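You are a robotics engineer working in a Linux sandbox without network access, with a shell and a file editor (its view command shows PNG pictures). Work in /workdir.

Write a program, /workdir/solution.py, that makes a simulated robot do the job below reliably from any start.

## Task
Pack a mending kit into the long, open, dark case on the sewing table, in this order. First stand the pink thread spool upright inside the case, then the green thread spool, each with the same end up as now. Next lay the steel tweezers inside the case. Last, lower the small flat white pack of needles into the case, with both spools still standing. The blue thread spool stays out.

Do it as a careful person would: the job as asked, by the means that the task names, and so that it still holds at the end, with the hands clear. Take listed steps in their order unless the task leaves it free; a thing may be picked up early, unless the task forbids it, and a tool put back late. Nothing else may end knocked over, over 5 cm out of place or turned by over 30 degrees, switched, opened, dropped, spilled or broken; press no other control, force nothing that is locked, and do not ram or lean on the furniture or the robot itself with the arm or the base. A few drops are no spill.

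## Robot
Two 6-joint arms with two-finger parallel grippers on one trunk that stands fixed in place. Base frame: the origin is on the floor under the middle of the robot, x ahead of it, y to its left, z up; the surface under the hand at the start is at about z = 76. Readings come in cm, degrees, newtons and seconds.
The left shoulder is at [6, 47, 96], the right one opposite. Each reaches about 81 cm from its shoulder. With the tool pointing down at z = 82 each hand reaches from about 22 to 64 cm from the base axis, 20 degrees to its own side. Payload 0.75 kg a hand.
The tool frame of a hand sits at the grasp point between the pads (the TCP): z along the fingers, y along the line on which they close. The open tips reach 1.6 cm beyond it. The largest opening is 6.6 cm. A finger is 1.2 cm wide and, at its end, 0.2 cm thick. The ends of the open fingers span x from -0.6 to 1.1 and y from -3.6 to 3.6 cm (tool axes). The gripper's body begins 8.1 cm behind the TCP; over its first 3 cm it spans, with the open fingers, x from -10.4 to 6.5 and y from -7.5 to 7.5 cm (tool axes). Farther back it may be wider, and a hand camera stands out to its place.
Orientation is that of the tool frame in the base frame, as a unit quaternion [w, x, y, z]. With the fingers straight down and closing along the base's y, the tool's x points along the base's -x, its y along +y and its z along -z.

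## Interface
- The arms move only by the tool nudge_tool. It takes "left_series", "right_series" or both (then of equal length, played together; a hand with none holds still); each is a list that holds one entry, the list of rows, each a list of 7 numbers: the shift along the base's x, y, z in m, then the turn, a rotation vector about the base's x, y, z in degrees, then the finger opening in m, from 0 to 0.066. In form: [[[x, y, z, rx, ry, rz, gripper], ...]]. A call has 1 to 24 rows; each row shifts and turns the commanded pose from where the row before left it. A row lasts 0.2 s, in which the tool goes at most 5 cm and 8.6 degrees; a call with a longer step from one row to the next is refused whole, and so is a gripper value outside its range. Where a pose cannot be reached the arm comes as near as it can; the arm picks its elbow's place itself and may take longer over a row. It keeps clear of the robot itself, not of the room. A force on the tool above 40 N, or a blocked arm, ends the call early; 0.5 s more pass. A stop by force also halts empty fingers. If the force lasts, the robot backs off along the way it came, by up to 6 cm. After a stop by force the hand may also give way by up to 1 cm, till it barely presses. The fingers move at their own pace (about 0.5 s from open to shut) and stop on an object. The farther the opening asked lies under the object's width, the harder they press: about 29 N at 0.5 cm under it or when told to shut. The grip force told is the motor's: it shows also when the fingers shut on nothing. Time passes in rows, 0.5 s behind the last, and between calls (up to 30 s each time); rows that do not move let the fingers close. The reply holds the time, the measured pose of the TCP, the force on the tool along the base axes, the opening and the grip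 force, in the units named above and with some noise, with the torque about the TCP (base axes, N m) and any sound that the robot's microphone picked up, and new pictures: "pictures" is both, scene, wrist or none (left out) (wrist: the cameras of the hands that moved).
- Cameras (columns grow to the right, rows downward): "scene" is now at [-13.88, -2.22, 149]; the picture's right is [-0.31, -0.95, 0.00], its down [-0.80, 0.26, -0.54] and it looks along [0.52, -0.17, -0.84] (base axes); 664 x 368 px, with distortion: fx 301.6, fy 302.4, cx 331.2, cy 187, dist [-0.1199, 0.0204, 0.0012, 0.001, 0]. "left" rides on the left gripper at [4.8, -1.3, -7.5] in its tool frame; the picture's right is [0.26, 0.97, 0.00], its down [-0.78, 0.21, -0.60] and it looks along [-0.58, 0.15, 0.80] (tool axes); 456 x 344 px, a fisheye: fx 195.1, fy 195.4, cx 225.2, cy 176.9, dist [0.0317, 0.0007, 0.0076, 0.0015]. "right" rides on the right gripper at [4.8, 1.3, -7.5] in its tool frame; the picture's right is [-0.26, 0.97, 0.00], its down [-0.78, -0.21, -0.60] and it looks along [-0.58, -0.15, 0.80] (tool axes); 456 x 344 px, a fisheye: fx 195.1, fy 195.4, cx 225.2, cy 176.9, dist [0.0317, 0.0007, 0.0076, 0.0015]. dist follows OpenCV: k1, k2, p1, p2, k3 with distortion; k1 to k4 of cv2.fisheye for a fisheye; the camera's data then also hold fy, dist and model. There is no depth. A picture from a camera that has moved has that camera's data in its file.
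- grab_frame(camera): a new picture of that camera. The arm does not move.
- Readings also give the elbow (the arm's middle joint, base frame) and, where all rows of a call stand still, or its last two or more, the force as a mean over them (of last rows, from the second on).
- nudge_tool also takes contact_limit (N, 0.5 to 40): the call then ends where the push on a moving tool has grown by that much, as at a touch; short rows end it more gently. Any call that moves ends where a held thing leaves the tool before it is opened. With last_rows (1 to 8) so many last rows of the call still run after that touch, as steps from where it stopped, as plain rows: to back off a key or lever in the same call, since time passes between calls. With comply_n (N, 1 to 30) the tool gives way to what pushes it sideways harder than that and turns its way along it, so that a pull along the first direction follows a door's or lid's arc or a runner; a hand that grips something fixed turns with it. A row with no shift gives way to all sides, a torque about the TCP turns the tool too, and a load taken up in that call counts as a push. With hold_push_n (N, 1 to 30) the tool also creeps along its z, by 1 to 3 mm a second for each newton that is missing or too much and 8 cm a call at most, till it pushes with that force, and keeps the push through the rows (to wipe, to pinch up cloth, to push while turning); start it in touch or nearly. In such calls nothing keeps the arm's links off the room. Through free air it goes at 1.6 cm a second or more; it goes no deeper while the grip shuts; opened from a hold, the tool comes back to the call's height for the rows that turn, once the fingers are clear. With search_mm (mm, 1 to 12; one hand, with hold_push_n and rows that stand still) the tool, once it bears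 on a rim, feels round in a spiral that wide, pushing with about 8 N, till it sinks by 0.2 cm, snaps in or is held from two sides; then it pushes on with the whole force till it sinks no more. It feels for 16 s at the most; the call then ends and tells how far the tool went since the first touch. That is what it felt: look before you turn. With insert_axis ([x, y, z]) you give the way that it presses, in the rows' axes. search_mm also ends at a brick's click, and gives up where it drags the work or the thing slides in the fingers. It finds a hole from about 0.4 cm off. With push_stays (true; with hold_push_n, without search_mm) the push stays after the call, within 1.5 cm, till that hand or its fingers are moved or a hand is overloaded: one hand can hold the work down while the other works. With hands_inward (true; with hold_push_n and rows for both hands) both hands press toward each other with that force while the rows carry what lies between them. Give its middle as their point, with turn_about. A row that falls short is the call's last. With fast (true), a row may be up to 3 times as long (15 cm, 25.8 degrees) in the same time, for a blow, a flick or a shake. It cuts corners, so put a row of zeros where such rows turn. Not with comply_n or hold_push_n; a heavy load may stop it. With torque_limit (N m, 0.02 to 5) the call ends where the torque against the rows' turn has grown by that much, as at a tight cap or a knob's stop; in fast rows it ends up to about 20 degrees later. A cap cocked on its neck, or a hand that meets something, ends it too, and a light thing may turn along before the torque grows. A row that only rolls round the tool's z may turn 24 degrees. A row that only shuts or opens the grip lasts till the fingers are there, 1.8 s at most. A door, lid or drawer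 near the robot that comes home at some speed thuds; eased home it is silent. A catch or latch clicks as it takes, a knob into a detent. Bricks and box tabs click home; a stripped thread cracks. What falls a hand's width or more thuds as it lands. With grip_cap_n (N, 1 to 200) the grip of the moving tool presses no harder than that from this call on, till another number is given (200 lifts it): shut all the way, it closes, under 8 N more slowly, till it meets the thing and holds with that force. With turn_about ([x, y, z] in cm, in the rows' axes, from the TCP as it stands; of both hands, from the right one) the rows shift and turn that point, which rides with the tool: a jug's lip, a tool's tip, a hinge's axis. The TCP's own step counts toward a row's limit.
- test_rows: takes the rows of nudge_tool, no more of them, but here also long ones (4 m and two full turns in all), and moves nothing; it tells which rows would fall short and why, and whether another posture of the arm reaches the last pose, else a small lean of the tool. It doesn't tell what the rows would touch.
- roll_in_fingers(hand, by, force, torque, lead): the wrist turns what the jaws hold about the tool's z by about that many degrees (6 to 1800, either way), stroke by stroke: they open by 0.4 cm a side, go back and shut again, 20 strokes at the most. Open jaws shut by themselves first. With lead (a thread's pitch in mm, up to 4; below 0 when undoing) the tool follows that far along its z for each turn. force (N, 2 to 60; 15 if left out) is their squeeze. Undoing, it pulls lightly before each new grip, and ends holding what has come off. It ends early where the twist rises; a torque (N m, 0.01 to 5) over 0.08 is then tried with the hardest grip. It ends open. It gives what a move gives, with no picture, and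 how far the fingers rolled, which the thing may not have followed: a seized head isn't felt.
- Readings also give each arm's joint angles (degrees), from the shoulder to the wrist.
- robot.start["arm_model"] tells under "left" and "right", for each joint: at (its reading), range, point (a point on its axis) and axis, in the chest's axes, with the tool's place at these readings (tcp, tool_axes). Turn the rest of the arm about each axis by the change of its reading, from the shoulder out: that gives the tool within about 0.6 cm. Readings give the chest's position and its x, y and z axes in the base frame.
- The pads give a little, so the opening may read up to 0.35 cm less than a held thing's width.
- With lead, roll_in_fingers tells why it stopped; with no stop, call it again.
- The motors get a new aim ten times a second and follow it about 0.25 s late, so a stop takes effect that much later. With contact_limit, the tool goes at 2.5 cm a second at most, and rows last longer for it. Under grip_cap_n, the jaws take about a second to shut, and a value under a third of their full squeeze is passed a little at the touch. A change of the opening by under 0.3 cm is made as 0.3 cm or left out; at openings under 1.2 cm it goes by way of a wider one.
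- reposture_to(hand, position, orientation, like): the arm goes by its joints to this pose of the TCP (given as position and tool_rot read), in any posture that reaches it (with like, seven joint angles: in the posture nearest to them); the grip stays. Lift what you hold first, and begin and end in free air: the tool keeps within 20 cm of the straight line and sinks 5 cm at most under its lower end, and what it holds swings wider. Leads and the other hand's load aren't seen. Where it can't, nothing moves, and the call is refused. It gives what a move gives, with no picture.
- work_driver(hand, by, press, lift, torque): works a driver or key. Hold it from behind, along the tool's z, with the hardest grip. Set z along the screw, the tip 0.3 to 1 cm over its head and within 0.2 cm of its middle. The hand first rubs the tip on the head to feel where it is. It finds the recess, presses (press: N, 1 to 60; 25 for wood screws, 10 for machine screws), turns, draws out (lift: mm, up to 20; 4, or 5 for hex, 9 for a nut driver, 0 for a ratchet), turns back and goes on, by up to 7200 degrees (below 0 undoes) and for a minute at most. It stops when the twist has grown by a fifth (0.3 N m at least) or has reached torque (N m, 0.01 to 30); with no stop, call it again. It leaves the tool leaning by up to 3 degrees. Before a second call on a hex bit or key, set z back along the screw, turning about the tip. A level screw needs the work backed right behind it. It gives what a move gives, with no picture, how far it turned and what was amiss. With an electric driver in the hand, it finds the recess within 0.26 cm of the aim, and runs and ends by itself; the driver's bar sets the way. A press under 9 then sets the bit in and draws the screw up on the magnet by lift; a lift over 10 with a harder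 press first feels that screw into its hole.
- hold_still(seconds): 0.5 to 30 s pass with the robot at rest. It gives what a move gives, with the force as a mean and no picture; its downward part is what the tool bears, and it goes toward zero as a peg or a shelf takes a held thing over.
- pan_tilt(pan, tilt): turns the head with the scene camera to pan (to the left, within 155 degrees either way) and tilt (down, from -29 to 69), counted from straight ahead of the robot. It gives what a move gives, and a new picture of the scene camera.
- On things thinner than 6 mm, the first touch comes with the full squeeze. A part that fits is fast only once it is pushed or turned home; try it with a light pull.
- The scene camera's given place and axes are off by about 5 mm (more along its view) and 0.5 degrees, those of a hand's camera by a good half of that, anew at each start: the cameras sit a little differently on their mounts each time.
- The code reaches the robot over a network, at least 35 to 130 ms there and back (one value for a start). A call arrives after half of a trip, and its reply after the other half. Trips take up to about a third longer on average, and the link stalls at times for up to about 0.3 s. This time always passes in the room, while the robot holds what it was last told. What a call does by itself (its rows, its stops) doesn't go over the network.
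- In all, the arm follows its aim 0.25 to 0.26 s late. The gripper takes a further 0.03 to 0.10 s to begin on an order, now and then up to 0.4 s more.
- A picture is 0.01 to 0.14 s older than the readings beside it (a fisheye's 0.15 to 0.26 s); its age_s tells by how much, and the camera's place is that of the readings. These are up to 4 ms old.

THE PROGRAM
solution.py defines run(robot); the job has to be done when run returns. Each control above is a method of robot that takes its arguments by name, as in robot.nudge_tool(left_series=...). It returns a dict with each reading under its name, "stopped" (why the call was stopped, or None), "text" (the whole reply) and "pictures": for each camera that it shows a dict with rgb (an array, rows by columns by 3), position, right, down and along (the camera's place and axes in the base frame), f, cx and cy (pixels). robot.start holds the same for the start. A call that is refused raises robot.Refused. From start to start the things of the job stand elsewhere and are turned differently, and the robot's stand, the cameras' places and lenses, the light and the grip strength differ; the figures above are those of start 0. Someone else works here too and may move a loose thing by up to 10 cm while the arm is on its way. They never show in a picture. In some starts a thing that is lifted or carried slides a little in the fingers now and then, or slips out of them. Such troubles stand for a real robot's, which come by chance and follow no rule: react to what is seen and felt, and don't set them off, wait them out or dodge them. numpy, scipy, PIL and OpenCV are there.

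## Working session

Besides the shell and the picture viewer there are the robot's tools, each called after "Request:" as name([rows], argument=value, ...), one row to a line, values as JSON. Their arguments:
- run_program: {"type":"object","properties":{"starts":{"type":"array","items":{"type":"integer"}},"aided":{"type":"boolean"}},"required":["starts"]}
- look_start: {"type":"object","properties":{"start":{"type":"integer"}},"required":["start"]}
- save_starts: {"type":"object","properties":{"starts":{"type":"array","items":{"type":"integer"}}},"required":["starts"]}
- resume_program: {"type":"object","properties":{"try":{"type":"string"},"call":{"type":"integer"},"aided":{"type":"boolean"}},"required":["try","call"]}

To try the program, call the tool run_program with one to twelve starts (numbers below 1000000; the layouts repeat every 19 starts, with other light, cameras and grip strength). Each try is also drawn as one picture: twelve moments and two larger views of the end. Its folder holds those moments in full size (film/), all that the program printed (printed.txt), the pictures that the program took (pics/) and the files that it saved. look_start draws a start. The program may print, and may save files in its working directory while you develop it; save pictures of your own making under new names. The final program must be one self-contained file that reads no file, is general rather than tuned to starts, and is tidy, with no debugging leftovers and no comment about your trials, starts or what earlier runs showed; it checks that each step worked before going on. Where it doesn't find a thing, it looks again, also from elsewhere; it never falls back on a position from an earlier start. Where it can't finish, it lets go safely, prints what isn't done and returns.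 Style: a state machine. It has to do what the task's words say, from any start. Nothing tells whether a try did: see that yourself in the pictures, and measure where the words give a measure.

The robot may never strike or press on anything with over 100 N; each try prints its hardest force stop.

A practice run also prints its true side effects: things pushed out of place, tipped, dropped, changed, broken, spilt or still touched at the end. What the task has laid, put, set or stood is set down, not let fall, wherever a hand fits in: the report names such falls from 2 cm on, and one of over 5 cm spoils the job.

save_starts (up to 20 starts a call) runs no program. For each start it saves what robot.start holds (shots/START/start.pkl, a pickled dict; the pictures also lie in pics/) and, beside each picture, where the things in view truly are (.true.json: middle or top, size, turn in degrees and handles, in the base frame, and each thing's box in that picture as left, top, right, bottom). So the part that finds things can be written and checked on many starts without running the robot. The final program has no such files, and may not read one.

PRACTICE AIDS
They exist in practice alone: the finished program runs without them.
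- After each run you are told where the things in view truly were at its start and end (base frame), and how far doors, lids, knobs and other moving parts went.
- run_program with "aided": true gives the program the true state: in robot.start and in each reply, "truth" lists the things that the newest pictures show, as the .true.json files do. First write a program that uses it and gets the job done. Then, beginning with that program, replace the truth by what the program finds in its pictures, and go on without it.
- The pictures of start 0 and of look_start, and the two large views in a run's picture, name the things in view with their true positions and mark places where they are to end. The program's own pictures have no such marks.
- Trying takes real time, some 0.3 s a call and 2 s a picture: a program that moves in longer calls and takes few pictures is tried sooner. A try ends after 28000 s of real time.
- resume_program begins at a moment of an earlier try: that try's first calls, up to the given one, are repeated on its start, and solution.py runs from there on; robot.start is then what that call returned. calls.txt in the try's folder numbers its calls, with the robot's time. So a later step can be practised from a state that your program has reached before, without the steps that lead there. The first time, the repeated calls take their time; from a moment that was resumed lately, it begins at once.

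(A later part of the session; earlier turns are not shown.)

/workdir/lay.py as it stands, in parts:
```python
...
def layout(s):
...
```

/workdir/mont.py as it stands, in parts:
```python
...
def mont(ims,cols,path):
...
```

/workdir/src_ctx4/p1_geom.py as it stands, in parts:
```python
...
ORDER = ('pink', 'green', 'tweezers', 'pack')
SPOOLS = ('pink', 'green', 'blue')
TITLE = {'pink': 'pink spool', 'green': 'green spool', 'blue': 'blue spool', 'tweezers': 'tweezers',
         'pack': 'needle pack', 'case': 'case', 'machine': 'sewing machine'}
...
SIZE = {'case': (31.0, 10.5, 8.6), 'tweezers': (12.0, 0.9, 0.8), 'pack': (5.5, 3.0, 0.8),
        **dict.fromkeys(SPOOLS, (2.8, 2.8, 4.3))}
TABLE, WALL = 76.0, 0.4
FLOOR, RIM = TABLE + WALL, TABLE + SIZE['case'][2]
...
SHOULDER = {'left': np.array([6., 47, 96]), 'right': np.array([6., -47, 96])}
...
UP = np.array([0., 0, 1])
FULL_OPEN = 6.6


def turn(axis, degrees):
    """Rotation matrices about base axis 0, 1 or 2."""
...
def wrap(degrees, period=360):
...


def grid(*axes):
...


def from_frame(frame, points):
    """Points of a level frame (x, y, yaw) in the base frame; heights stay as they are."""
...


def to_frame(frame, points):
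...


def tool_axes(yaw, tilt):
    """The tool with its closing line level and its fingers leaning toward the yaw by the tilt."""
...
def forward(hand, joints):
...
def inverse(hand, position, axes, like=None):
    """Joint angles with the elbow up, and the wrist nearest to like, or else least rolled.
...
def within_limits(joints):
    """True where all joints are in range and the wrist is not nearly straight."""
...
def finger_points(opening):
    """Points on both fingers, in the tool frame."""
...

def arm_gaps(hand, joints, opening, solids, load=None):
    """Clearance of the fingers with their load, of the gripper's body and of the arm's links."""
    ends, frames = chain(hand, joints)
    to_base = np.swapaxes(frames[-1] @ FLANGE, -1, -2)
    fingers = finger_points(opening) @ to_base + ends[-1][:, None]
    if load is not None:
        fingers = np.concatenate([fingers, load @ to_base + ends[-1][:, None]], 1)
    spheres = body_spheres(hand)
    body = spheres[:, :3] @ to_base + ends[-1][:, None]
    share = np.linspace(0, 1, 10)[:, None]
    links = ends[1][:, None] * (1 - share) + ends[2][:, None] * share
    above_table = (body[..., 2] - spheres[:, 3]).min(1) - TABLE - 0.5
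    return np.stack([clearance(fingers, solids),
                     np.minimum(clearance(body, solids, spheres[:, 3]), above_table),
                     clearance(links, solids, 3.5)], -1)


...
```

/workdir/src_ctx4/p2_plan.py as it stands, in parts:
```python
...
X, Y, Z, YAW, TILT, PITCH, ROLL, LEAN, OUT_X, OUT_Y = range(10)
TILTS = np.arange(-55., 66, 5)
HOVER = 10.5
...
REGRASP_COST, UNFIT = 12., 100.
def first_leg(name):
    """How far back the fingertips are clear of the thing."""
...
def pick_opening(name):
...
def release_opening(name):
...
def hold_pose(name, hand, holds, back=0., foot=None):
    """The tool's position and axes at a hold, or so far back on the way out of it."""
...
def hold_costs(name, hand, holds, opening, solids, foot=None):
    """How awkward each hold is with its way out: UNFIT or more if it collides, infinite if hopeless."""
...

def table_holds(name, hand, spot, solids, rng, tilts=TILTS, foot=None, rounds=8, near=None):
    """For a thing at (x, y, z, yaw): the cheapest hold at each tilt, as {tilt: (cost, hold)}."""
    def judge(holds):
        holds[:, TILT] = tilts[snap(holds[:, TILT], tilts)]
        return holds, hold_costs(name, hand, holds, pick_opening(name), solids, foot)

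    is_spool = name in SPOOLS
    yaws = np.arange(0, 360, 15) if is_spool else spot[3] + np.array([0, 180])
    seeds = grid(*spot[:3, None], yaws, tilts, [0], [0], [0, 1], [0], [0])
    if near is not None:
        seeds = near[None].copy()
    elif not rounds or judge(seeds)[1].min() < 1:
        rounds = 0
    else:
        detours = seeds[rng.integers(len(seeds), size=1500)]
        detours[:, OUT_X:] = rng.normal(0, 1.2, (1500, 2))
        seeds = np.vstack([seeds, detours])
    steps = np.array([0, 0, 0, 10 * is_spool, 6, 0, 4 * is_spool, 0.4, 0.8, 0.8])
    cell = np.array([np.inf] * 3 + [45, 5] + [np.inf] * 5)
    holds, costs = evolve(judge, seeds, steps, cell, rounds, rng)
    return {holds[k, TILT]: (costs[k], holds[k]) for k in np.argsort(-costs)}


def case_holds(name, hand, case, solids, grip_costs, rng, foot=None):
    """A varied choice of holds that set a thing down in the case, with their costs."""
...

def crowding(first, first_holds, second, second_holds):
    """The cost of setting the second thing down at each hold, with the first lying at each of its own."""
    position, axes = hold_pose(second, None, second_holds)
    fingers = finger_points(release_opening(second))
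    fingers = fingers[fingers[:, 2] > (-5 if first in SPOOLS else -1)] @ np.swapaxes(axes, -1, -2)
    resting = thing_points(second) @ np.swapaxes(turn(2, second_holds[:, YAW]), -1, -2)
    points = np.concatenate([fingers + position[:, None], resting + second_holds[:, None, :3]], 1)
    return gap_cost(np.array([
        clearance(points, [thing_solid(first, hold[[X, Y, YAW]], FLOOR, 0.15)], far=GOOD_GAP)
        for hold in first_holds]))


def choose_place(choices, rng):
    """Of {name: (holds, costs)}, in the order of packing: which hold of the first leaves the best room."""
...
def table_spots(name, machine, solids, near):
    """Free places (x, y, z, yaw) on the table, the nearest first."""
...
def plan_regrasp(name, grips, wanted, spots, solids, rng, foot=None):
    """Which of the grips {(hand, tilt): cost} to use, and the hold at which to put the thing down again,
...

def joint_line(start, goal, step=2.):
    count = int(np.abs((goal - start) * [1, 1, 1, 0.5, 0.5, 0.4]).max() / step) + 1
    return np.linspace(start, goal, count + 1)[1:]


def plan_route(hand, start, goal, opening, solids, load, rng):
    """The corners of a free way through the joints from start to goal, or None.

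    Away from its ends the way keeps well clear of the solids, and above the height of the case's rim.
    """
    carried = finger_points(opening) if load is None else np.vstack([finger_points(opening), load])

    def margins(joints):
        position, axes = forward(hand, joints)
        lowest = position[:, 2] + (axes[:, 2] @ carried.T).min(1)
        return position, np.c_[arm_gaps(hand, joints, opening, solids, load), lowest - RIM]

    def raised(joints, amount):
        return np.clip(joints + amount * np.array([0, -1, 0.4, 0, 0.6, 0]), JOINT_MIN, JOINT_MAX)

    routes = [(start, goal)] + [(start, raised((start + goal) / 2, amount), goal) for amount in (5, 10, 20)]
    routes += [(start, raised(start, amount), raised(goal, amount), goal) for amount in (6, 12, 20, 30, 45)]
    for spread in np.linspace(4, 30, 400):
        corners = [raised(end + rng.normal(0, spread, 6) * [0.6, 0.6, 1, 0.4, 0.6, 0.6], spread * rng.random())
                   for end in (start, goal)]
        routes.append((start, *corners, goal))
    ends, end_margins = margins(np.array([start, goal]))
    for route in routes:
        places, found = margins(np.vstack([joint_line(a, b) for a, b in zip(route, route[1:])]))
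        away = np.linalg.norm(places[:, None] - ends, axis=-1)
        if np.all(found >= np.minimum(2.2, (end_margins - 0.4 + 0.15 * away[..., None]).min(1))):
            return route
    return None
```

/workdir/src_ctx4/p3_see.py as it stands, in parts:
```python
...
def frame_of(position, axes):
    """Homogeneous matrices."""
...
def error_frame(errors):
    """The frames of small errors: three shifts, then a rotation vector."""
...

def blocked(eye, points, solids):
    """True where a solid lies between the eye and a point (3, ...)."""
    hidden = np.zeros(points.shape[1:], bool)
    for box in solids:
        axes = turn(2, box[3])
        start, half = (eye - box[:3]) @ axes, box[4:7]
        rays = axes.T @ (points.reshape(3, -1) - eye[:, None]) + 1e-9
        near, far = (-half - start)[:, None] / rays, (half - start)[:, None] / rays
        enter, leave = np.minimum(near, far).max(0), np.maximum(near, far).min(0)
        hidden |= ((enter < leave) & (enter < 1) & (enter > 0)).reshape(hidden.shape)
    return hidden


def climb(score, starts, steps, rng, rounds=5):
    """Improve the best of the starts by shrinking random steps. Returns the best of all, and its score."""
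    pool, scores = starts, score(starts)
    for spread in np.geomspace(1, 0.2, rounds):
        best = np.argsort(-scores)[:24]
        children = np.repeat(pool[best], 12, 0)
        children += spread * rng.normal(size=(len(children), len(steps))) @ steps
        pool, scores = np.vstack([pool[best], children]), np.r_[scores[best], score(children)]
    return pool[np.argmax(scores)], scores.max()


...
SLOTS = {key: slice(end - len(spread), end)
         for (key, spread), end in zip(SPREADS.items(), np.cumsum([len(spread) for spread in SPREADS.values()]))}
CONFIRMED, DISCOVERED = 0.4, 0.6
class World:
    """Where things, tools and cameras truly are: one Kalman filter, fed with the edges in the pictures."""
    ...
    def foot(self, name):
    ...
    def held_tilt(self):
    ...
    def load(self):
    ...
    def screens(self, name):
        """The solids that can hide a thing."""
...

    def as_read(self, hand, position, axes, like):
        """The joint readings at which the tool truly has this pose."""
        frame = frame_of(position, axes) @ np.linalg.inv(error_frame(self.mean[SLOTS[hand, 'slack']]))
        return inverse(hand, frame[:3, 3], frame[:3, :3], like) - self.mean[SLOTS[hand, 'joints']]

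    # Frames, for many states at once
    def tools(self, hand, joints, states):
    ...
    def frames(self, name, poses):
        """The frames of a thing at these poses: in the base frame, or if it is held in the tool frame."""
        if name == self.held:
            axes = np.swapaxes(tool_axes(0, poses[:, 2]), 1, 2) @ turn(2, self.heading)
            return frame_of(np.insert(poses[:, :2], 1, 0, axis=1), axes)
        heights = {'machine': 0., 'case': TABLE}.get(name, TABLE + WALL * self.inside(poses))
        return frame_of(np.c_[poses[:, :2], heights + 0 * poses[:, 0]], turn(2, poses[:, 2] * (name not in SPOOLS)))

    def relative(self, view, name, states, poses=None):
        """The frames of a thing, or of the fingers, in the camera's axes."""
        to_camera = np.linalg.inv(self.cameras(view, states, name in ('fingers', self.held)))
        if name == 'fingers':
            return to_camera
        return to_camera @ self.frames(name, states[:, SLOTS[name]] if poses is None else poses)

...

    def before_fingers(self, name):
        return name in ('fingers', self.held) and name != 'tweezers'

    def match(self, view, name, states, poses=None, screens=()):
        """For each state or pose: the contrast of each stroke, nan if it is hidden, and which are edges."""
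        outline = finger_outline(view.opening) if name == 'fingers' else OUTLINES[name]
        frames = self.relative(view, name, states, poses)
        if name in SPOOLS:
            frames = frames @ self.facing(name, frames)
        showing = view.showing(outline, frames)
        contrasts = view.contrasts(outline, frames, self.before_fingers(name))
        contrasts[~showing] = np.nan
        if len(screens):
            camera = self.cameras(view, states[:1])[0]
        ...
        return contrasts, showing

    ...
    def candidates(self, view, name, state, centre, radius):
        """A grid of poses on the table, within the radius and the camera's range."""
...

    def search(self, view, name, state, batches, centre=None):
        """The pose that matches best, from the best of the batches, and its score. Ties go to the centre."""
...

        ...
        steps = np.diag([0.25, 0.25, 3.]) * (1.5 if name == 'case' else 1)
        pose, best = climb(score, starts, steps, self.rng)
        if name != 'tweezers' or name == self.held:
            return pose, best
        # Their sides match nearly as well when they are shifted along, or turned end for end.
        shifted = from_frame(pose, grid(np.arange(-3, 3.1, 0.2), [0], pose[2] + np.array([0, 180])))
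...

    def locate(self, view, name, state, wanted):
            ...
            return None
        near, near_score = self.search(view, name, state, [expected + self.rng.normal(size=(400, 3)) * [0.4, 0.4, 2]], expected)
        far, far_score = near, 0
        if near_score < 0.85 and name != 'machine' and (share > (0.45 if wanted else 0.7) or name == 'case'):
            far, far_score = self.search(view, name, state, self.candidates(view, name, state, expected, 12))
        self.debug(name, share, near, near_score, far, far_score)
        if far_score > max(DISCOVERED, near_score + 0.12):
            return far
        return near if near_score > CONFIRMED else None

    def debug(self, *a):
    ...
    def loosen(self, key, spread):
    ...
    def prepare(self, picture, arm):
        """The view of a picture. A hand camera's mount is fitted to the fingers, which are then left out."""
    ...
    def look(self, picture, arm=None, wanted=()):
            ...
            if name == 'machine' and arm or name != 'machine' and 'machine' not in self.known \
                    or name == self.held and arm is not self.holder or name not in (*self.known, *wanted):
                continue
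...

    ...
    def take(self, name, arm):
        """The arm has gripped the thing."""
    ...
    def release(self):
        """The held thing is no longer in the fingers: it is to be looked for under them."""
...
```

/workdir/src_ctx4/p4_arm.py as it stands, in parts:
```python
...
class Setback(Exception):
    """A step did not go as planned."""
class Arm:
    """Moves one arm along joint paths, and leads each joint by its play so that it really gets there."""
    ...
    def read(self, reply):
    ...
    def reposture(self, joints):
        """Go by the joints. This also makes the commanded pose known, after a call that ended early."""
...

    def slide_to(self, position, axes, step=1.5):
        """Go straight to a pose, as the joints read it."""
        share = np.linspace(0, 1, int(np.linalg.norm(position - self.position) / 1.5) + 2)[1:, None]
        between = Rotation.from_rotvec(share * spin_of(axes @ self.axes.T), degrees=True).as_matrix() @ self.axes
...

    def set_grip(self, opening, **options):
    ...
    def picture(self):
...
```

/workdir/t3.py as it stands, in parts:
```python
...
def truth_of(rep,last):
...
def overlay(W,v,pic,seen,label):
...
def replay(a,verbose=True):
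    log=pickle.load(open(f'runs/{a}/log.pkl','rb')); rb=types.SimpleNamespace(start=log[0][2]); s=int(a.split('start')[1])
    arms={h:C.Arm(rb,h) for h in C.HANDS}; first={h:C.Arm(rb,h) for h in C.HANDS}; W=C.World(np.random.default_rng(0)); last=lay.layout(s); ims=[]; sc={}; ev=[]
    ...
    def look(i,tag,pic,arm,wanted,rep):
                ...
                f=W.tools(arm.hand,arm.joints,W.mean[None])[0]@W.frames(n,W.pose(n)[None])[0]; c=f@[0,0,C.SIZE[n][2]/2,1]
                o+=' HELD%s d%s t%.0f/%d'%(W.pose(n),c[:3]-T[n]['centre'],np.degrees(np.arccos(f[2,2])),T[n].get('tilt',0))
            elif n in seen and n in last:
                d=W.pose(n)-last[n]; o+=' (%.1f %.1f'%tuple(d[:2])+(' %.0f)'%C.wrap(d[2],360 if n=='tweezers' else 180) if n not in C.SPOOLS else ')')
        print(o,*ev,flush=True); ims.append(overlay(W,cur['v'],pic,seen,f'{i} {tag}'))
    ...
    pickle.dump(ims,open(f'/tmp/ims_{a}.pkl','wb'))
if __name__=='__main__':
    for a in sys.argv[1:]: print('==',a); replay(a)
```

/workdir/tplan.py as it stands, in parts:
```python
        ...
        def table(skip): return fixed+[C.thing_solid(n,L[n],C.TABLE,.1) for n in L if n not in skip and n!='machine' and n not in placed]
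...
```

```bash
cd /workdir && python - <<'E'
import re
def sub(path,a,b,cnt=1):
    s=open(path).read(); assert s.count(a)>=1,(path,a); open(path,'w').write(s.replace(a,b) if cnt==0 else s.replace(a,b,cnt))
P='src/p2_plan.py'
sub(P,"rounds=8, near=None):","rounds=8):")
sub(P,"""    if near is not None:
        seeds = near[None].copy()
    elif not rounds or""","""    if not rounds or""")
sub(P,'''def crowding(''','''def polish(name, hand, hold, steps, opening, solids, rng, foot=None):
    """The hold, changed by a few steps where that gives it more room. None if it does not fit."""
    changes = rng.normal(size=(400, len(hold))) * np.linspace(0, 1.5, 400)[:, None] * (steps > 0)
    holds = hold + changes * steps
    holds[:, Z] = np.maximum(holds[:, Z], min(hold[Z], FLOOR))
    costs = hold_costs(name, hand, holds, opening, solids, foot) + 0.4 * np.linalg.norm(changes, axis=1)
    return holds[costs.argmin()] if costs.min() < UNFIT else None


def crowding(''')
sub(P,'''def joint_line(''','''def vantages(hand, start, point, opening, solids, screens, load, shun, rng):
    """Postures from which the hand's camera sees a point, and its places there, the best first.

    They keep away from the camera places that are to be shunned.
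    """
    tilts, reach = rng.uniform(-45, 25, 2000), rng.uniform(22, 38, (2000, 1))
    axes = tool_axes(rng.uniform(0, 360, 2000), tilts)
    eyes = point - reach * (axes @ SIGHT)
    joints = inverse(hand, eyes - axes @ LENS, axes)
    fit = within_limits(joints) & (joints[:, 4] > 0) & (joints[:, 2] > -40) & ~blocked(point, eyes.T, screens)
    for eye in shun:
        fit &= np.linalg.norm(eyes - eye, axis=1) > 9
    joints, eyes, reach = joints[fit], eyes[fit], reach[fit, 0]
    costs = reach / 12 + 4 * (point[2] - eyes[:, 2]) / reach + np.abs(joints - start) @ [2, 1, 1, 1, 1, 0.5] / 150
    clear = np.flatnonzero(route_margins(hand, joints, opening, solids, load).min(1) > 2.5)
    return [(joints[k], eyes[k]) for k in clear[np.argsort(costs[clear])]]


def route_margins(hand, joints, opening, solids, load):
    """The arm's clearances, and how far the fingers and their load are above the case's rim."""
    carried = finger_points(opening) if load is None else np.vstack([finger_points(opening), load])
    position, axes = forward(hand, joints)
    lowest = position[:, 2] + (axes[:, 2] @ carried.T).min(1)
    return np.c_[arm_gaps(hand, joints, opening, solids, load), lowest - RIM]


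def joint_line(''')
sub(P,'''    carried = finger_points(opening) if load is None else np.vstack([finger_points(opening), load])

    def margins(joints):
        position, axes = forward(hand, joints)
        lowest = position[:, 2] + (axes[:, 2] @ carried.T).min(1)
        return position, np.c_[arm_gaps(hand, joints, opening, solids, load), lowest - RIM]
''','''    def margins(joints):
        return forward(hand, joints)[0], route_margins(hand, joints, opening, solids, load)
''')
# blocked moves to the geometry
s=open('src/p3_see.py').read(); i=s.index('def blocked('); j=s.index('def climb('); blk=s[i:j]; open('src/p3_see.py','w').write(s[:i]+s[j:])
sub('src/p1_geom.py','def arm_gaps(',blk+'def arm_gaps(')
sub('src/p1_geom.py','FULL_OPEN = 6.6\n','FULL_OPEN = 6.6\n# In the tool frame: roughly where a hand\'s camera is, and a line of its sight that passes the fingers.\nLENS, SIGHT = np.array([4.8, 0, -7.5]), np.array([-0.68, 0, 0.73])\n')
P='src/p3_see.py'
sub(P,'''        pose, best = climb(score, starts, steps, self.rng)
        if name != 'tweezers' or name == self.held:
            return pose, best
''','''        pose, best = climb(score, starts, steps, self.rng)
        if name != 'tweezers' or not thorough:
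            return pose, best
''')
sub(P,"def search(self, view, name, state, batches, centre=None):","def search(self, view, name, state, batches, centre=None, thorough=True):")
sub(P,'''        near, near_score = self.search(view, name, state, [expected + self.rng.normal(size=(400, 3)) * [0.4, 0.4, 2]], expected)
        far, far_score = near, 0
        if near_score < 0.85 and name != 'machine' and (share > (0.45 if wanted else 0.7) or name == 'case'):
            far, far_score = self.search(view, name, state, self.candidates(view, name, state, expected, 12))
        self.debug(name, share, near, near_score, far, far_score)
        if far_score > max(DISCOVERED, near_score + 0.12):
''','''        draws = expected + self.rng.normal(size=(400, 3)) * [0.4, 0.4, 2]
        near, near_score = self.search(view, name, state, [draws], expected, share > 0.9)
        quality = near_score * (0.6 + 0.4 / share)
        far, far_score = near, 0
        if quality < 0.85 and name != 'machine' and (share > (0.45 if wanted else 0.7) or name == 'case'):
            far, far_score = self.search(view, name, state, self.candidates(view, name, state, expected, 12))
        self.debug(name, share, near, near_score, far, far_score)
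        if far_score > max(DISCOVERED, quality + 0.12):
''')
sub(P,'''        if name == self.held:
            pose, score =''','''        if name == self.held:
            self.loosen(name, (0.2, 0.2, 3))
            pose, score =''')
sub(P,"or name == self.held and arm is not self.holder or","or name == self.held and (arm is not self.holder or name == 'tweezers') or")
sub(P,'''    def before_fingers(self, name):
        return name in ('fingers', self.held) and name != 'tweezers'

''','')
sub(P,'self.before_fingers(name)',"name in ('fingers', self.held)",0)
sub(P,'''    def as_read(self, hand, position, axes, like):
        """The joint readings at which the tool truly has this pose."""
        frame = frame_of(position, axes) @ np.linalg.inv(error_frame(self.mean[SLOTS[hand, 'slack']]))
        return inverse(hand, frame[:3, 3], frame[:3, :3], like) - self.mean[SLOTS[hand, 'joints']]
''','''    def offsets(self, hand):
        """By how much the joints truly lie beyond their readings."""
        return self.mean[SLOTS[hand, 'joints']]

    def joints_for(self, hand, position, axes, like):
        """The true joint angles that give the tool this pose."""
        frame = frame_of(position, axes) @ np.linalg.inv(error_frame(self.mean[SLOTS[hand, 'slack']]))
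        return inverse(hand, frame[:3, 3], frame[:3, :3], like)
''')
sub('src/p4_arm.py','''    def slide_to(self, position, axes, step=1.5):
        """Go straight to a pose, as the joints read it."""
''','''    def slide_to(self, joints, step):
        """Take the tool in a straight line to where these joint readings have it."""
        position, axes = forward(self.hand, joints)
''')
E
cat > src/p5_job.py <<'E'


# ------------------------------------------------------------------------------------------ the job

MAX_SETBACKS = 14
SQUEEZE = 22
# Where the head looks for the machine, as (pan, tilt).
GLANCES = ((0, 50), (35, 42), (-35, 42), (0, 35), (70, 42), (-70, 42))
# The middle of the free part of the table, and points that together cover the table, in the machine's frame.
WORK_AREA = np.array([-6., -20, TABLE])
LOOKOUTS = np.vstack([grid((-14, 0, 13), (-9, -27, -45), [TABLE + 1]), grid([-14], (10, 28, 45), [TABLE + 1])])


class Job:
    """The state machine. Each state does one step, checks it, and returns the next state."""

    def __init__(self, robot):
        self.robot = robot
        self.rng = np.random.default_rng(0)
        self.world = World(self.rng)
        self.arms = {hand: Arm(robot, hand) for hand in HANDS}
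        self.rest = {hand: self.rest_posture(arm) for hand, arm in self.arms.items()}
        self.first_views = [(robot.start['pictures'][hand], Arm(robot, hand)) for hand in HANDS]
        self.packed = []
        self.doubted = set()            # things that have to be seen before the work goes on
        self.setbacks = 0
        self.arm = self.name = None     # the arm at work, and the thing it works on
        self.pick = self.place = None   # the planned holds
        self.case_then = None           # where the case stood when the place was planned
        self.way = None                 # the hold on whose way out the tool is, and how far back

    def run(self):
        state = self.survey
        while state:
            try:
                state = state()
            except (Setback, self.robot.Refused) as trouble:
                print(f'Setback: {trouble}')
                self.setbacks += 1
                state = self.recover if self.setbacks <= MAX_SETBACKS else self.give_up

    # States

    def survey(self):
        """Look over the table from the head, with the arms out of the way."""
        for arm in self.arms.values():
            self.park(arm)
        for pan, tilt in GLANCES:
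            if 'machine' not in self.world.known:
                self.glance(pan, tilt, ['machine'])
        if 'machine' not in self.world.known:
            raise Setback('cannot find the sewing table')
        x, y, z = from_frame(self.world.pose('machine'), WORK_AREA) - self.robot.start['pictures']['scene']['position']
        self.glance(*np.degrees([np.arctan2(y, x), np.arctan2(-z, np.hypot(x, y))]), SIZE)
        while self.first_views:
            self.world.look(*self.first_views.pop(), set(SIZE) - self.world.known)
        self.doubted |= {'case', *ORDER} - self.world.known
        return self.search

    def search(self):
        """Look for what is in doubt with the hand cameras: where it should be, then all over the table."""
        for name in ('case', *ORDER):
            eyes = []
            while name in self.doubted & self.world.known and len(eyes) < 3:
                eyes.append(self.look_at(self.world.spot(name)[:3] + UP, eyes))
        self.world.known -= self.doubted
        points = from_frame(self.world.pose('machine'), LOOKOUTS)
        if 'case' in self.world.known:
            points = np.vstack([from_frame(self.world.pose('case'), grid((-7, 7), [0], [FLOOR + 1])), points])
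        while self.doubted and len(points):
            last = next(self.world.pose(name) for name in ('case', *ORDER) if name in self.doubted)
            nearest = np.linalg.norm(points[:, :2] - last[:2], axis=1).argmin()
            self.look_at(points[nearest], [])
            points = np.delete(points, nearest, 0)
        if self.doubted:
            raise Setback('cannot find the ' + ' and the '.join(TITLE[name] for name in sorted(self.doubted)))
        return self.replan if self.world.held else self.plan

    def plan(self):
        """Choose the hand, the grip and the place for the next thing."""
        self.packed = [name for name in self.packed if self.world.in_case(name)]
        names = [name for name in ORDER if name not in self.packed]
        if not names:
            return self.finish
        self.name = names[0]
        grips = {}
        for k, name in enumerate(names):
            solids = self.world.solids(names[:k + 1], self.world.in_case(name))
            grips[name] = {(hand, tilt): entry for hand in HANDS for tilt, entry in
                           table_holds(name, hand, self.world.spot(name), solids, self.rng).items()}
        own = grips[self.name]
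        if not own:
            raise Setback(f'no way to grip the {TITLE[self.name]}')
        costs = {name: self.grip_costs(found) for name, found in grips.items()}
        hand, self.place = self.choose(costs)
        grip = hand, self.place[TILT]
        if costs[self.name][grip] >= REGRASP_COST:
            grip, self.place = self.stopover({key: entry[0] for key, entry in own.items()}, grip)
        self.use(grip[0])
        self.pick = own[grip][1]
        return self.approach

    def approach(self):
        """Hover over the thing and look at it again."""
        self.arm.set_grip(pick_opening(self.name))
        self.hover(self.pick)
        return self.descend if self.aim_at_thing() else self.search

    def descend(self):
        """Come close to the thing and look once more."""
        self.move_along(self.pick, first_leg(self.name) + 1.5)
        if self.aim_at_thing():
            return self.grasp
        self.withdraw()
        return self.search

    def grasp(self):
        """Take the thing and lift it."""
        self.move_along(self.pick, first_leg(self.name), tolerance=0.2)
        self.move_along(self.pick, 0, tolerance=0.2)
        self.doubted.add(self.name)
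        self.arm.set_grip(0, grip_cap_n=SQUEEZE)
        self.check_grip()
        self.doubted.remove(self.name)
        self.world.take(self.name, self.arm)
        self.withdraw()
        self.check_grip()
        return self.carry

    def carry(self):
        """Hover over the place, and look at it and at the thing in the fingers."""
        self.hover(self.place)
        return self.lower if self.aim_at_place() else self.search

    def replan(self):
        """Choose another place for the thing in the hand: in the case, or else on the table."""
        costs = {name: self.grip_costs({}) for name in ORDER if name not in self.packed}
        costs[self.name] = {(self.arm.hand, self.world.held_tilt()): 0.}
        try:
            self.place = self.choose(costs)[1]
        except Setback:
            self.place = self.table_place()
        return self.carry

    def lower(self):
        """Bring the thing close to its support and look once more."""
        self.move_along(self.place, HOVER - 1, tolerance=0.2)
        self.move_along(self.place, 4., tolerance=0.25)
        if self.aim_at_place():
            return self.set_down
        self.withdraw()
        return self.search

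    def set_down(self):
        """Let the thing touch, open the fingers and draw them out."""
        self.move_along(self.place, 1., tolerance=0.2)
        self.move_along(self.place, -0.1, tolerance=0.25)
        self.check_grip()
        self.arm.set_grip(self.opening_at(self.place))
        self.world.release()
        if self.place[Z] > TABLE:
            self.packed.append(self.name)
        self.doubted |= {self.name, *self.packed}
        self.withdraw()
        return self.inspect

    def inspect(self):
        """See that the thing is where it was put, and that all that was packed before is still in place."""
        self.arm.set_grip(FULL_OPEN)
        self.look()
        return self.search

    def finish(self):
        for arm in self.arms.values():
            self.park(arm)
        print('The kit is packed.')

    def recover(self):
        """Get the tool clear after a setback, and go on from what is known now."""
        if self.world.held and not self.gripping():
            self.world.release()
            self.doubted |= {self.name, *self.packed}
        if self.arm and not self.world.held:
            self.arm.set_grip(self.opening_at(self.way[0]) if self.way else FULL_OPEN)
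        self.withdraw()
        return self.search if self.world.held or self.doubted & self.world.known else self.survey

    def give_up(self):
        """Put down what is in the hand, get clear, and tell what is not done."""
        try:
            self.withdraw()
            if self.world.held and self.gripping():
                self.place = self.table_place()
                self.hover(self.place)
                self.set_down()
            for arm in self.arms.values():
                arm.set_grip(FULL_OPEN)
                self.park(arm)
        except (Setback, self.robot.Refused) as trouble:
            print(f'Could not get clear: {trouble}')
        undone = [TITLE[name] for name in ORDER if name not in self.packed or name in self.doubted]
        print('Not packed, or not seen to be: ' + (', '.join(undone) or 'nothing'))

    # Planning

    @staticmethod
    def grip_costs(grips):
        """What each hand and tilt costs beyond the best grip. Any can be had by way of a second grasp."""
        least = min([cost for cost, _ in grips.values()], default=0)
        return {(hand, tilt): min(grips.get((hand, tilt), [np.inf])[0] - least, REGRASP_COST)
                for hand in HANDS for tilt in TILTS}

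    def choose(self, grip_costs):
        """The hand and the hold in the case for the first of these things, with room for the others."""
        choices, hands = {}, []
        self.case_then = self.world.pose('case')
        solids = self.world.solids(list(grip_costs), open_case=True)
        for name, costs in grip_costs.items():
            found = []
            for hand in sorted({hand for hand, _ in costs}):
                by_tilt = {tilt: cost for (other, tilt), cost in costs.items() if other == hand}
                found.append(case_holds(name, hand, self.case_then, solids, by_tilt, self.rng, self.world.foot(name)))
                hands += [hand] * len(found[-1][1]) * (name == self.name)
            choices[name] = tuple(np.concatenate(part) for part in zip(*found))
        if not hands:
            raise Setback(f'no room in the case for the {TITLE[self.name]}')
        k = choose_place(choices, self.rng)
        return hands[k], choices[self.name][0][k]

    def stopover(self, grips, wanted):
        """The grip and the place on the table from which the thing can be taken with the wanted grip."""
        solids = self.world.solids([self.name])
        spots = table_spots(self.name, self.world.pose('machine'), solids, self.world.pose(self.name))
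        grip, place = plan_regrasp(self.name, grips, wanted, spots, solids, self.rng)
        if grip is None:
            raise Setback(f'no place on the table to take the {TITLE[self.name]} anew')
        return grip, place

    def table_place(self):
        """A hold that puts the held thing on the table, as near as may be."""
        solids, tilts = self.world.solids(), np.array([self.world.held_tilt()])
        for spot in table_spots(self.name, self.world.pose('machine'), solids, self.arm.position):
            found = table_holds(self.name, self.arm.hand, spot, solids, self.rng, tilts, self.world.foot(self.name), 0)
            for cost, hold in found.values():
                if cost < REGRASP_COST:
                    return hold
        raise Setback(f'no place on the table for the {TITLE[self.name]}')

    def opening_at(self, hold):
        return release_opening(self.name) if hold[Z] > TABLE else pick_opening(self.name)

    # Moving

    @staticmethod
    def rest_posture(arm):
        """Raised and drawn in, and turned outward so that the head sees the table."""
        outward = np.sign(SHOULDER[arm.hand][1])
        waist = outward * max(outward * arm.joints[0], 15)
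        position = SHOULDER[arm.hand] + turn(2, waist) @ [18, 0, 20]
        return inverse(arm.hand, position, tool_axes(waist, 0))

    def park(self, arm):
        rest = self.rest[arm.hand]
        if np.abs(arm.joints - rest).max() < 8:
            return
        if 'machine' in self.world.known:
            self.travel(arm, rest)
        else:
            arm.reposture(arm.joints)
            arm.travel([arm.joints, np.r_[arm.joints[0], rest[1:5], arm.joints[5]], rest])

    def use(self, hand):
        """Work with this hand from now on, with the other one out of the way."""
        if self.arm and self.arm.hand != hand:
            self.park(self.arm)
        self.arm = self.arms[hand]

    def travel(self, arm, goal):
        offsets = self.world.offsets(arm.hand)
        route = plan_route(arm.hand, arm.joints + offsets, goal, arm.opening, self.world.solids(),
                           self.world.load(), self.rng)
        if route is None:
            raise Setback(f'no free way for the {arm.hand} arm')
        self.way = None
        arm.travel(np.array(route) - offsets)

    def posture(self, hold, back, like):
        """The true joint angles at which the tool is so far back from a hold."""
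        pose = hold_pose(self.name, self.arm.hand, hold, back, self.world.foot(self.name))
        return self.world.joints_for(self.arm.hand, *pose, like)

    def reading(self, hold, back):
        return self.posture(hold, back, self.arm.joints) - self.world.offsets(self.arm.hand)

    def distance_to(self, joints):
        return np.linalg.norm(forward(self.arm.hand, joints)[0] - self.arm.position)

    def hover(self, hold):
        self.travel(self.arm, self.posture(hold, HOVER, self.posture(hold, 0, None)))
        self.way = hold

    def move_along(self, hold, back, tolerance=None):
        """Move on a hold's way out; with a tolerance, go on till the readings agree."""
        self.way, corner = hold, first_leg(self.name)
        now = min(np.arange(0, HOVER, 0.5), key=lambda mark: self.distance_to(self.reading(hold, mark)))
        if min(back, now) + 0.3 < corner < max(back, now) - 0.3:
            self.arm.slide_to(self.reading(hold, corner), 1. if now < corner else 1.5)
        goal = self.reading(hold, back)
        self.arm.slide_to(goal, 1. if back < corner else 1.5)
        for _ in range(0 if tolerance is None else 3 if back > 0 else 1):
            if self.distance_to(goal) > tolerance:
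                self.arm.slide_to(goal, 1.)

    def withdraw(self):
        if self.way is not None:
            self.move_along(self.way, HOVER)

    def gripping(self):
        return 0.5 * SIZE[self.name][1] < self.arm.opening < SIZE[self.name][1] + 0.4

    def check_grip(self):
        if not self.gripping():
            raise Setback(f'the {TITLE[self.name]} is not in the fingers')

    # Looking

    def glance(self, pan, tilt, wanted):
        reply = self.robot.pan_tilt(pan=float(pan), tilt=float(np.clip(tilt, 0, 68)))
        self.world.look(reply['pictures']['scene'], None, wanted)

    def look(self):
        self.doubted -= set(self.world.look(self.arm.picture(), self.arm, self.doubted))

    def look_at(self, point, shun):
        """Look at a point from a new place. Returns where the camera was, or the point if it cannot be seen."""
        hands = sorted(HANDS, key=lambda hand: np.linalg.norm(SHOULDER[hand] - point) - 30 * (self.arms[hand] is self.arm))
        for hand in [self.arm.hand] if self.world.held else hands:
            found = vantages(hand, self.arms[hand].joints, point, FULL_OPEN, self.world.solids(),
                             self.world.screens(None), self.world.load(), shun, self.rng)
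            if found:
                self.use(hand)
                if not self.world.held:
                    self.arm.set_grip(FULL_OPEN)
                self.travel(self.arm, found[0][0])
                self.look()
                return found[0][1]
        return point

    def aim_at_thing(self):
        """Look, and bring the planned grasp up to date. False if it has to be planned anew."""
        self.doubted.add(self.name)
        self.look()
        spot, hold = self.world.spot(self.name), self.pick.copy()
        hold[:3] = spot[:3]
        is_spool = self.name in SPOOLS
        hold[YAW] += 0 if is_spool else wrap(spot[3] - hold[YAW], 180)
        if self.doubted or np.linalg.norm(hold[:2] - self.pick[:2]) > 3 or abs(hold[YAW] - self.pick[YAW]) > 15:
            return False
        steps = np.array([0, 0, 0, 3 * is_spool, 0, 0, is_spool, 0.1, 0.15, 0.15])
        solids = self.world.solids([self.name], self.world.in_case(self.name))
        self.pick = polish(self.name, self.arm.hand, hold, steps, self.opening_at(hold), solids, self.rng)
        return self.pick is not None

    def aim_at_place(self):
        """Look, and bring the planned place up to date. False if it has to be planned anew."""
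        in_case, hold = self.place[Z] > TABLE, self.place.copy()
        if in_case and self.distance_to(self.reading(hold, HOVER)) < 3:
            self.doubted.add('case')
        self.look()
        self.check_grip()
        hold[TILT], case = self.world.held_tilt(), self.world.pose('case')
        if in_case:
            hold[:3] = from_frame(case, to_frame(self.case_then, hold[:3]))
            hold[YAW] += case[2] - self.case_then[2]
        if self.doubted or np.linalg.norm(hold[:2] - self.place[:2]) > 2:
            return False
        is_flat = self.name not in SPOOLS
        steps = np.array([0.25, 0.25, 0.1 * is_flat * in_case, 2, 0, is_flat, is_flat, 0, 0, 0])
        self.case_then = case
        self.place = polish(self.name, self.arm.hand, hold, steps, self.opening_at(hold),
                            self.world.solids(open_case=in_case), self.rng, self.world.foot(self.name))
        return self.place is not None


def run(robot):
    Job(robot).run()
E
grep -n "screens" src/p3_see.py | head -20
```

```text
282:    def screens(self, name):
338:    def match(self, view, name, states, poses=None, screens=()):
347:        if len(screens):
349:            contrasts[blocked(camera[:3, 3], placed(camera @ frames, outline[:, POINT]), screens)] = np.nan
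352:    def score(self, view, name, states, poses=None, screens=()):
354:        contrasts, showing = self.match(view, name, states, poses, screens)
366:        contrasts, showing = self.match(view, name, state[None], None, self.screens(name))
417:            scores = self.score(view, name, state[None], poses, screens) - ~self.free(name, poses)
421:        screens, starts = self.screens(name), []
502:        outline = outline[~np.isnan(self.match(view, name, state[None], None, self.screens(name))[0][0])]
```

```bash
cd /workdir && cat > ed.py <<'E'
def sub(path,a,b,cnt=1):
    path={'1':'src/p1_geom.py','2':'src/p2_plan.py','3':'src/p3_see.py','4':'src/p4_arm.py','5':'src/p5_job.py'}.get(str(path),path)
    s=open(path).read(); assert s.count(a)>=1,(path,a); assert cnt==0 or s.count(a)==1,('many',a); open(path,'w').write(s.replace(a,b))
E
python - <<'E'
from ed import sub
sub(5,"self.world.screens(None), self.world.load()","self.world.solids(open_case=True), self.world.load()")
sub(5,"        return self.descend if self.aim_at_thing() else self.search\n","        self.aim_at_thing()\n        return self.descend\n")
sub(5,"""        if self.aim_at_thing():
            return self.grasp
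        self.withdraw()
        return self.search
""","""        self.aim_at_thing()
        return self.grasp
""")
sub(5,"        return self.lower if self.aim_at_place() else self.search\n","        if self.place[Z] > TABLE:\n            self.doubted.add('case')\n        self.aim_at_place()\n        return self.lower\n")
sub(5,"""        if self.aim_at_place():
            return self.set_down
        self.withdraw()
        return self.search
""","""        self.aim_at_place()
        return self.set_down
""")
sub(5,"""        self.doubted.add(self.name)
        self.arm.set_grip(0, grip_cap_n=SQUEEZE)
        self.check_grip()
        self.doubted.remove(self.name)
""","""        self.arm.set_grip(0, grip_cap_n=SQUEEZE)
        self.check_grip()
""")
sub(5,"""        if self.world.held and not self.gripping():
            self.world.release()
            self.doubted |= {self.name, *self.packed}
        if self.arm and not self.world.held:
            self.arm.set_grip(self.opening_at(self.way[0]) if self.way else FULL_OPEN)
        self.withdraw()
        return self.search if self.world.held or self.doubted & self.world.known else self.survey
""","""        if self.world.held and not self.gripping():
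            self.world.release()
            self.doubted |= set(self.packed)
        if self.name:
            self.doubted |= {'case', self.name} - {self.world.held}
            if not self.world.held and self.way is not None:
                self.arm.set_grip(self.opening_at(self.way))
            self.withdraw()
        return self.inspect if self.arm and self.world.known >= self.doubted else self.survey
""")
sub(5,"""        self.arm.set_grip(FULL_OPEN)
        self.look()
        return self.search
""","""        self.look()
        return self.search
""")
sub(5,'''    def look(self):
        self.doubted -=''','''    def look(self):
        self.doubted -=''')
s=open('src/p5_job.py').read(); i=s.index('    def aim_at_thing'); j=s.index('\ndef run(')
s=s[:i]+'''    def aim_at_thing(self):
        """Look, and bring the planned grasp up to date."""
        self.doubted.add(self.name)
        self.look()
        spot, hold, is_spool = self.world.spot(self.name), self.pick.copy(), self.name in SPOOLS
        hold[:3] = spot[:3]
        hold[YAW] += 0 if is_spool else wrap(spot[3] - hold[YAW], 180)
        if self.doubted or np.linalg.norm(hold[:2] - self.pick[:2]) > 3 or abs(hold[YAW] - self.pick[YAW]) > 15:
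            raise Setback(f'the {TITLE[self.name]} is not where it was')
        steps = np.array([0, 0, 0, 3 * is_spool, 0, 0, is_spool, 0.1, 0.15, 0.15])
        self.pick = self.refit(hold, steps, self.world.solids([self.name], self.world.in_case(self.name)))

    def aim_at_place(self):
        """Look, and bring the planned place up to date."""
        self.look()
        self.check_grip()
        in_case, is_flat = self.place[Z] > TABLE, self.name not in SPOOLS
        hold, case = self.place.copy(), self.world.pose('case')
        hold[TILT] = self.world.held_tilt()
        if in_case:
            hold[:3] = from_frame(case, to_frame(self.case_then, hold[:3]))
            hold[YAW] += case[2] - self.case_then[2]
        if self.doubted or np.linalg.norm(hold[:2] - self.place[:2]) > 2:
            raise Setback('the case is not where it was')
        steps = np.array([0.25, 0.25, 0.1 * is_flat * in_case, 2, 0, is_flat, is_flat, 0, 0, 0])
        self.place, self.case_then = self.refit(hold, steps, self.world.solids(open_case=in_case)), case

    def refit(self, hold, steps, solids):
        hold = polish(self.name, self.arm.hand, hold, steps, self.opening_at(hold), solids, self.rng,
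                      self.world.foot(self.name))
        if hold is None:
            raise Setback(f'there is too little room round the {TITLE[self.name]}')
        return hold

'''+s[j:]
open('src/p5_job.py','w').write(s)
sub(5,"""                if not self.world.held:
                    self.arm.set_grip(FULL_OPEN)
""","")
sub(5,"vantages(hand, self.arms[hand].joints, point, FULL_OPEN,","vantages(hand, self.arms[hand].joints, point, self.arms[hand].opening,")
sub(5,"""        self.look()
        return self.search
""","""        if not self.world.held:
            self.arm.set_grip(FULL_OPEN)
        self.look()
        return self.search
""")
sub(5,"# the hold on whose way out the tool is, and how far back","# the hold on whose way out the tool is")
E
cat > devrun.py <<'E'
import sys,pickle,time,traceback; sys.path.insert(0,'/workdir')
import numpy as np, core as C
np.set_printoptions(precision=1,suppress=True,linewidth=170,sign=' ')
class Log:
    def __init__(s,robot): s.r=robot; s.start=robot.start; s.Refused=robot.Refused; s.log=[('start',{},robot.start,{})]; s.job=None; s.tag=''; s.notes=[]
    def note(s,*a): s.notes.append(f'{len(s.log)-1:3d} '+' '.join(map(str,a)))
    def __getattr__(s,k):
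        def f(**a):
            meta=dict(tag=s.tag,name=s.job and s.job.name,held=s.job and s.job.world.held)
            try: r=getattr(s.r,k)(**a)
            except s.Refused as e: s.log.append((k,a,str(e),meta)); raise
            s.log.append((k,a,r,meta))
            for w in('sound','thud','click'):
                if w in r['text']: s.note('TEXT',[l for l in r['text'].split('\n') if w in l]); break
            return r
        return f
def traced(job,robot):
    robot.job=job; W=job.world; sc={}; ev=[]
    for n in 'survey search plan approach descend grasp carry replan lower set_down inspect finish recover give_up'.split():
        def mk(n,f):
            def g():
                robot.tag=n; t=time.process_time()
                try: o=f()
                except (C.Setback,robot.Refused) as e: robot.note('SETBACK in',n,e); raise
                a=job.arm
                if n in('plan','replan') and o!=job.finish: robot.note(f'{n} {job.name} {a.hand} pick',job.pick,'place',job.place,'%.0fs'%(time.process_time()-t))
                if n=='grasp': robot.note('opening',a.opening)
                if n=='lower': robot.note('place',job.place)
                return o
            return g
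        setattr(job,n,mk(n,getattr(job,n)))
    def dbg(n,*a):
        if isinstance(a[0],str) and a[0]=='MOVED':
            if a[1] is not None: ev.append(f'{n} MOVED {a[1]}')
        elif isinstance(a[0],str): sc[n]='n%.2f'%a[2]
        else: sc[n]='%.0f%% %.2f'%(100*a[0],a[2])+('/%.2f'%a[4] if a[4] else '')
    W.debug=dbg; look=W.look; robot.looks=[]
    def lk(pic,arm=None,wanted=()):
        sc.clear(); ev.clear(); t=time.process_time(); wanted=set(wanted); seen=look(pic,arm,wanted)
        i=max(k for k,l in enumerate(robot.log) if isinstance(l[2],dict) and any(p is pic for p in l[2].get('pictures',{}).values()))
        robot.looks.append(dict(i=i,n=len(robot.notes),tag=robot.tag,name=job.name,hand=arm and arm.hand,wanted=wanted,seen=seen,sc=dict(sc),ev=list(ev),t=time.process_time()-t,
            mean=W.mean.copy(),cov=W.cov.copy(),known=set(W.known),held=W.held,heading=W.heading,holder=W.holder and (W.holder.hand,W.holder.joints.copy()),
            arm=arm and dict(hand=arm.hand,joints=arm.joints.copy(),opening=arm.opening,position=arm.position.copy(),axes=arm.axes.copy(),travelled=arm.travelled)))
        return seen
    W.look=lk
def run(robot):
    robot=Log(robot)
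    try:
        job=C.Job(robot); traced(job,robot); job.run()
    finally:
        pickle.dump(robot.log,open('log.pkl','wb')); pickle.dump((robot.notes,robot.looks),open('looks.pkl','wb'))
E
cat > solution.py <<'E'
import sys; sys.path.insert(0,'/workdir')
import devrun
def run(robot): devrun.run(robot)
E
cat > rep.py <<'E'
# report of a run: python rep.py RUN [from [to]]
import sys,pickle,types,numpy as np,core as C,lay,cv2
from t3 import truth_of,overlay
np.set_printoptions(precision=1,suppress=True,linewidth=170,sign=' ')
def load(a):
    return pickle.load(open(f'runs/{a}/log.pkl','rb')),*pickle.load(open(f'runs/{a}/looks.pkl','rb'))
def world(L):
    W=C.World(np.random.default_rng(0)); W.mean,W.cov,W.known,W.held,W.heading=L['mean'].copy(),L['cov'].copy(),set(L['known']),L['held'],L['heading']
    arm=L['arm'] and types.SimpleNamespace(**L['arm'])
    W.holder=L['holder'] and (arm if arm and arm.hand==L['holder'][0] else types.SimpleNamespace(hand=L['holder'][0],joints=L['holder'][1]))
    if arm: W.travelled[arm.hand]=arm.travelled
    return W,arm
def report(a,lo=0,hi=9999):
    log,notes,looks=load(a); last=lay.layout(int(a.split('start')[1])); k=0
    for j,L in enumerate(looks+[None]):
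        for n in notes[k:L['n'] if L else None]:
            if lo<=int(n.split()[0])<=hi: print(n)
        if not L: break
        k=L['n']; W,arm=world(L); rep=log[L['i']][2]; T={}
        if 'truth' in rep:
            if W.held: last[W.held][:2]=W.carried()[:2]
            T=truth_of(rep,last)
        o=f"{L['i']:3d} #{j} {L['tag'][:4]} {(L['hand'] or 's')[0]}"
        for n in ('case','green','blue','pink','pack','tweezers'):
            if n not in L['sc']: continue
            err=W.pose(n)[:2]-last[n][:2]-W.pose('case')[:2]+last['case'][:2] if n in last and T else np.zeros(2)
            if n not in L['wanted'] and n!=W.held and (n in L['seen'] and np.linalg.norm(err)<.6 or n not in L['seen'] and int(L['sc'][n].split('%')[0])<70): continue
            o+=f' |{n[:3]} {L["sc"][n]}'+' X'*(n not in L['seen'])
            if n==W.held:
                o+=' HELD%s'%W.pose(n)
                if n in T:
                    f=W.tools(arm.hand,arm.joints,W.mean[None])[0]@W.frames(n,W.pose(n)[None])[0]; c=f@[0,0,C.SIZE[n][2]/2,1]
                    o+=' d%s t%.0f/%d'%(c[:3]-T[n]['centre'],np.degrees(np.arccos(f[2,2])),T[n].get('tilt',0))
            elif n in L['seen'] and n in T:
                d=W.pose(n)-last[n]; o+=' (%.1f %.1f'%tuple(d[:2])+(' %.0f)'%C.wrap(d[2],360 if n=='tweezers' else 180) if n not in C.SPOOLS else ')')
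            if n in T and T[n].get('tilt') and n!=W.held: o+=' TILT%d'%T[n]['tilt']
        if lo<=L['i']<=hi: print(o,*L['ev'])
def picture(a,j,z=1.):
    log,notes,looks=load(a); L=looks[j]; W,arm=world(L); pic=log[L['i']][2]['pictures'][L['hand'] or 'scene']; m=W.mean.copy(); v=W.prepare(pic,arm); W.mean=m
    return cv2.resize(overlay(W,v,pic,L['seen'],f"{a} #{j} {L['tag']} {L['name']}"),None,fx=z,fy=z,interpolation=cv2.INTER_CUBIC)
if __name__=='__main__':
    if sys.argv[1]=='show':
        from mont import mont
        mont([picture(a.split(':')[0],int(j),1.3) for a in sys.argv[3:] for j in a.split(':')[1].split(',')],int(sys.argv[2]),'v/a.png')
    else: report(sys.argv[1],*map(int,sys.argv[2:]))
E
sh build.sh && python -c "import core"
```

```text
(no output)
```

Request:
run_program(starts=[19], aided=true)

```text
start 19: the program ran to its end; ended at 296 s after 145 calls; force stops 0; side effects: none; picture: runs/011_start19/film.png
truly, at the start (base frame, cm): thread spool middle [34.7, 19.1, 78.1], turned 91.0 degrees; eyelet case top [35.9, 1.4, 76.4], turned 11.0 degrees; thread spool middle [40.5, -25.9, 78.1], turned -2.0 degrees; tweezers middle [25.3, 20.6, 76.4], turned -107.0 degrees; black case of eyelet boxes middle [35.9, 1.4, 80.3], turned 11.0 degrees; sealed pack of machine needles middle [23.4, -14.7, 76.4], turned -173.0 degrees; handwheel middle [43.0, 22.3, 93.5], turned to 0.0 degrees (shut 0.0, open 360.0); lamp key middle [45.6, 29.8, 102.5], slid to -0.0 (shut 0.0, open 0.3); tack key middle [45.6, 33.6, 102.5], slid to -0.0 (shut 0.0, open 0.3); reverse lever middle [35.1, 34.7, 89.2], turned to -0.0 degrees (shut 0.0, open 22.0); seam key middle [45.6, 37.5, 102.5], slid to -0.0 (shut 0.0, open 0.3); winder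 latch middle [43.3, 43.8, 100.3], turned to 0.0 degrees (shut 0.0, open 48.0); stitch length dial middle [35.9, 43.8, 89.2], turned to 90.0 degrees (shut 0.0, open 180.0); main switch middle [59.5, 17.0, 82.6], turned to 180.0 degrees (shut 0.0, open 180.0); winder spindle middle [45.0, 47.5, 99.6], turned to 0.0 degrees (shut 0.0, open 360.0); thread cone middle [71.5, 9.5, 92.9], turned -90.0 degrees
truly, at the end (base frame, cm): thread spool middle [32.7, 3.1, 78.5], turned 70.0 degrees; eyelet case top [35.9, 1.4, 76.4], turned 11.0 degrees; thread spool middle [35.0, -0.3, 78.5], turned -94.0 degrees; tweezers middle [43.0, 3.0, 76.8], turned 6.0 degrees; black case of eyelet boxes middle [35.9, 1.4, 80.3], turned 11.0 degrees; sealed pack of machine needles middle [27.0, -1.1, 76.8], turned -170.0 degrees; pre-tension nut middle [36.3, 62.5, 98.0], turned to 135.0 degrees (shut 0.0, open 270.0); winder latch middle [43.3, 43.8, 100.3], turned to 0.0 degrees (shut 0.0, open 48.0); winder spindle middle [45.0, 47.5, 99.6], turned to 0.0 degrees (shut 0.0, open 360.0); foot pressure screw middle [44.8, 66.3, 101.9], turned to 135.0 degrees (shut 0.0, open 270.0); seam key middle [45.6, 37.5, 102.5], slid to -0.0 (shut 0.0, open 0.3); stitch length dial middle [35.9, 43.8, 89.2], turned to 90.0 degrees (shut 0.0, open 180.0); tack key middle [45.6, 33.6, 102.5], slid to -0.0 (shut 0.0, open 0.3); tension nut middle [37.1, 62.6, 87.7], turned to 135.0 degrees (shut 0.0, open 270.0); reverse lever middle [35.1, 34.7, 89.2], turned to -0.0 degrees (shut 0.0, open 22.0); lamp key middle [45.6, 29.8, 102.5], slid to -0.0 (shut 0.0, open 0.3)
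truly, parts that move: handwheel turns from 0 (shut) to 360 (open) degrees: 0 at the start, 0 to 0 on the way, 0 at the end; lamp key slides from 0 (shut) to 3 (open) mm: -0 at the start, -0 to -0 on the way, -0 at the end; tack key slides from 0 (shut) to 3 (open) mm: -0 at the start, -0 to -0 on the way, -0 at the end; reverse lever turns from 0 (shut) to 22 (open) degrees: -0 at the start, -0 to -0 on the way, -0 at the end; seam key slides from 0 (shut) to 3 (open) mm: -0 at the start, -0 to -0 on the way, -0 at the end; winder latch turns from 0 (shut) to 48 (open) degrees: 0 at the start, 0 to 0 on the way, 0 at the end; stitch length dial turns from 0 (shut) to 180 (open) degrees: 90 at the start, 90 to 90 on the way, 90 at the end; main switch turns from 0 (shut) to 180 (open) degrees: 180 at the start, 180 to 180 on the way, 180 at the end
Setback: the pink spool is not where it was
Setback: the case is not where it was
Setback: the case is not where it was
Setback: the case is not where it was
Setback: the case is not where it was
The kit is packed.
```

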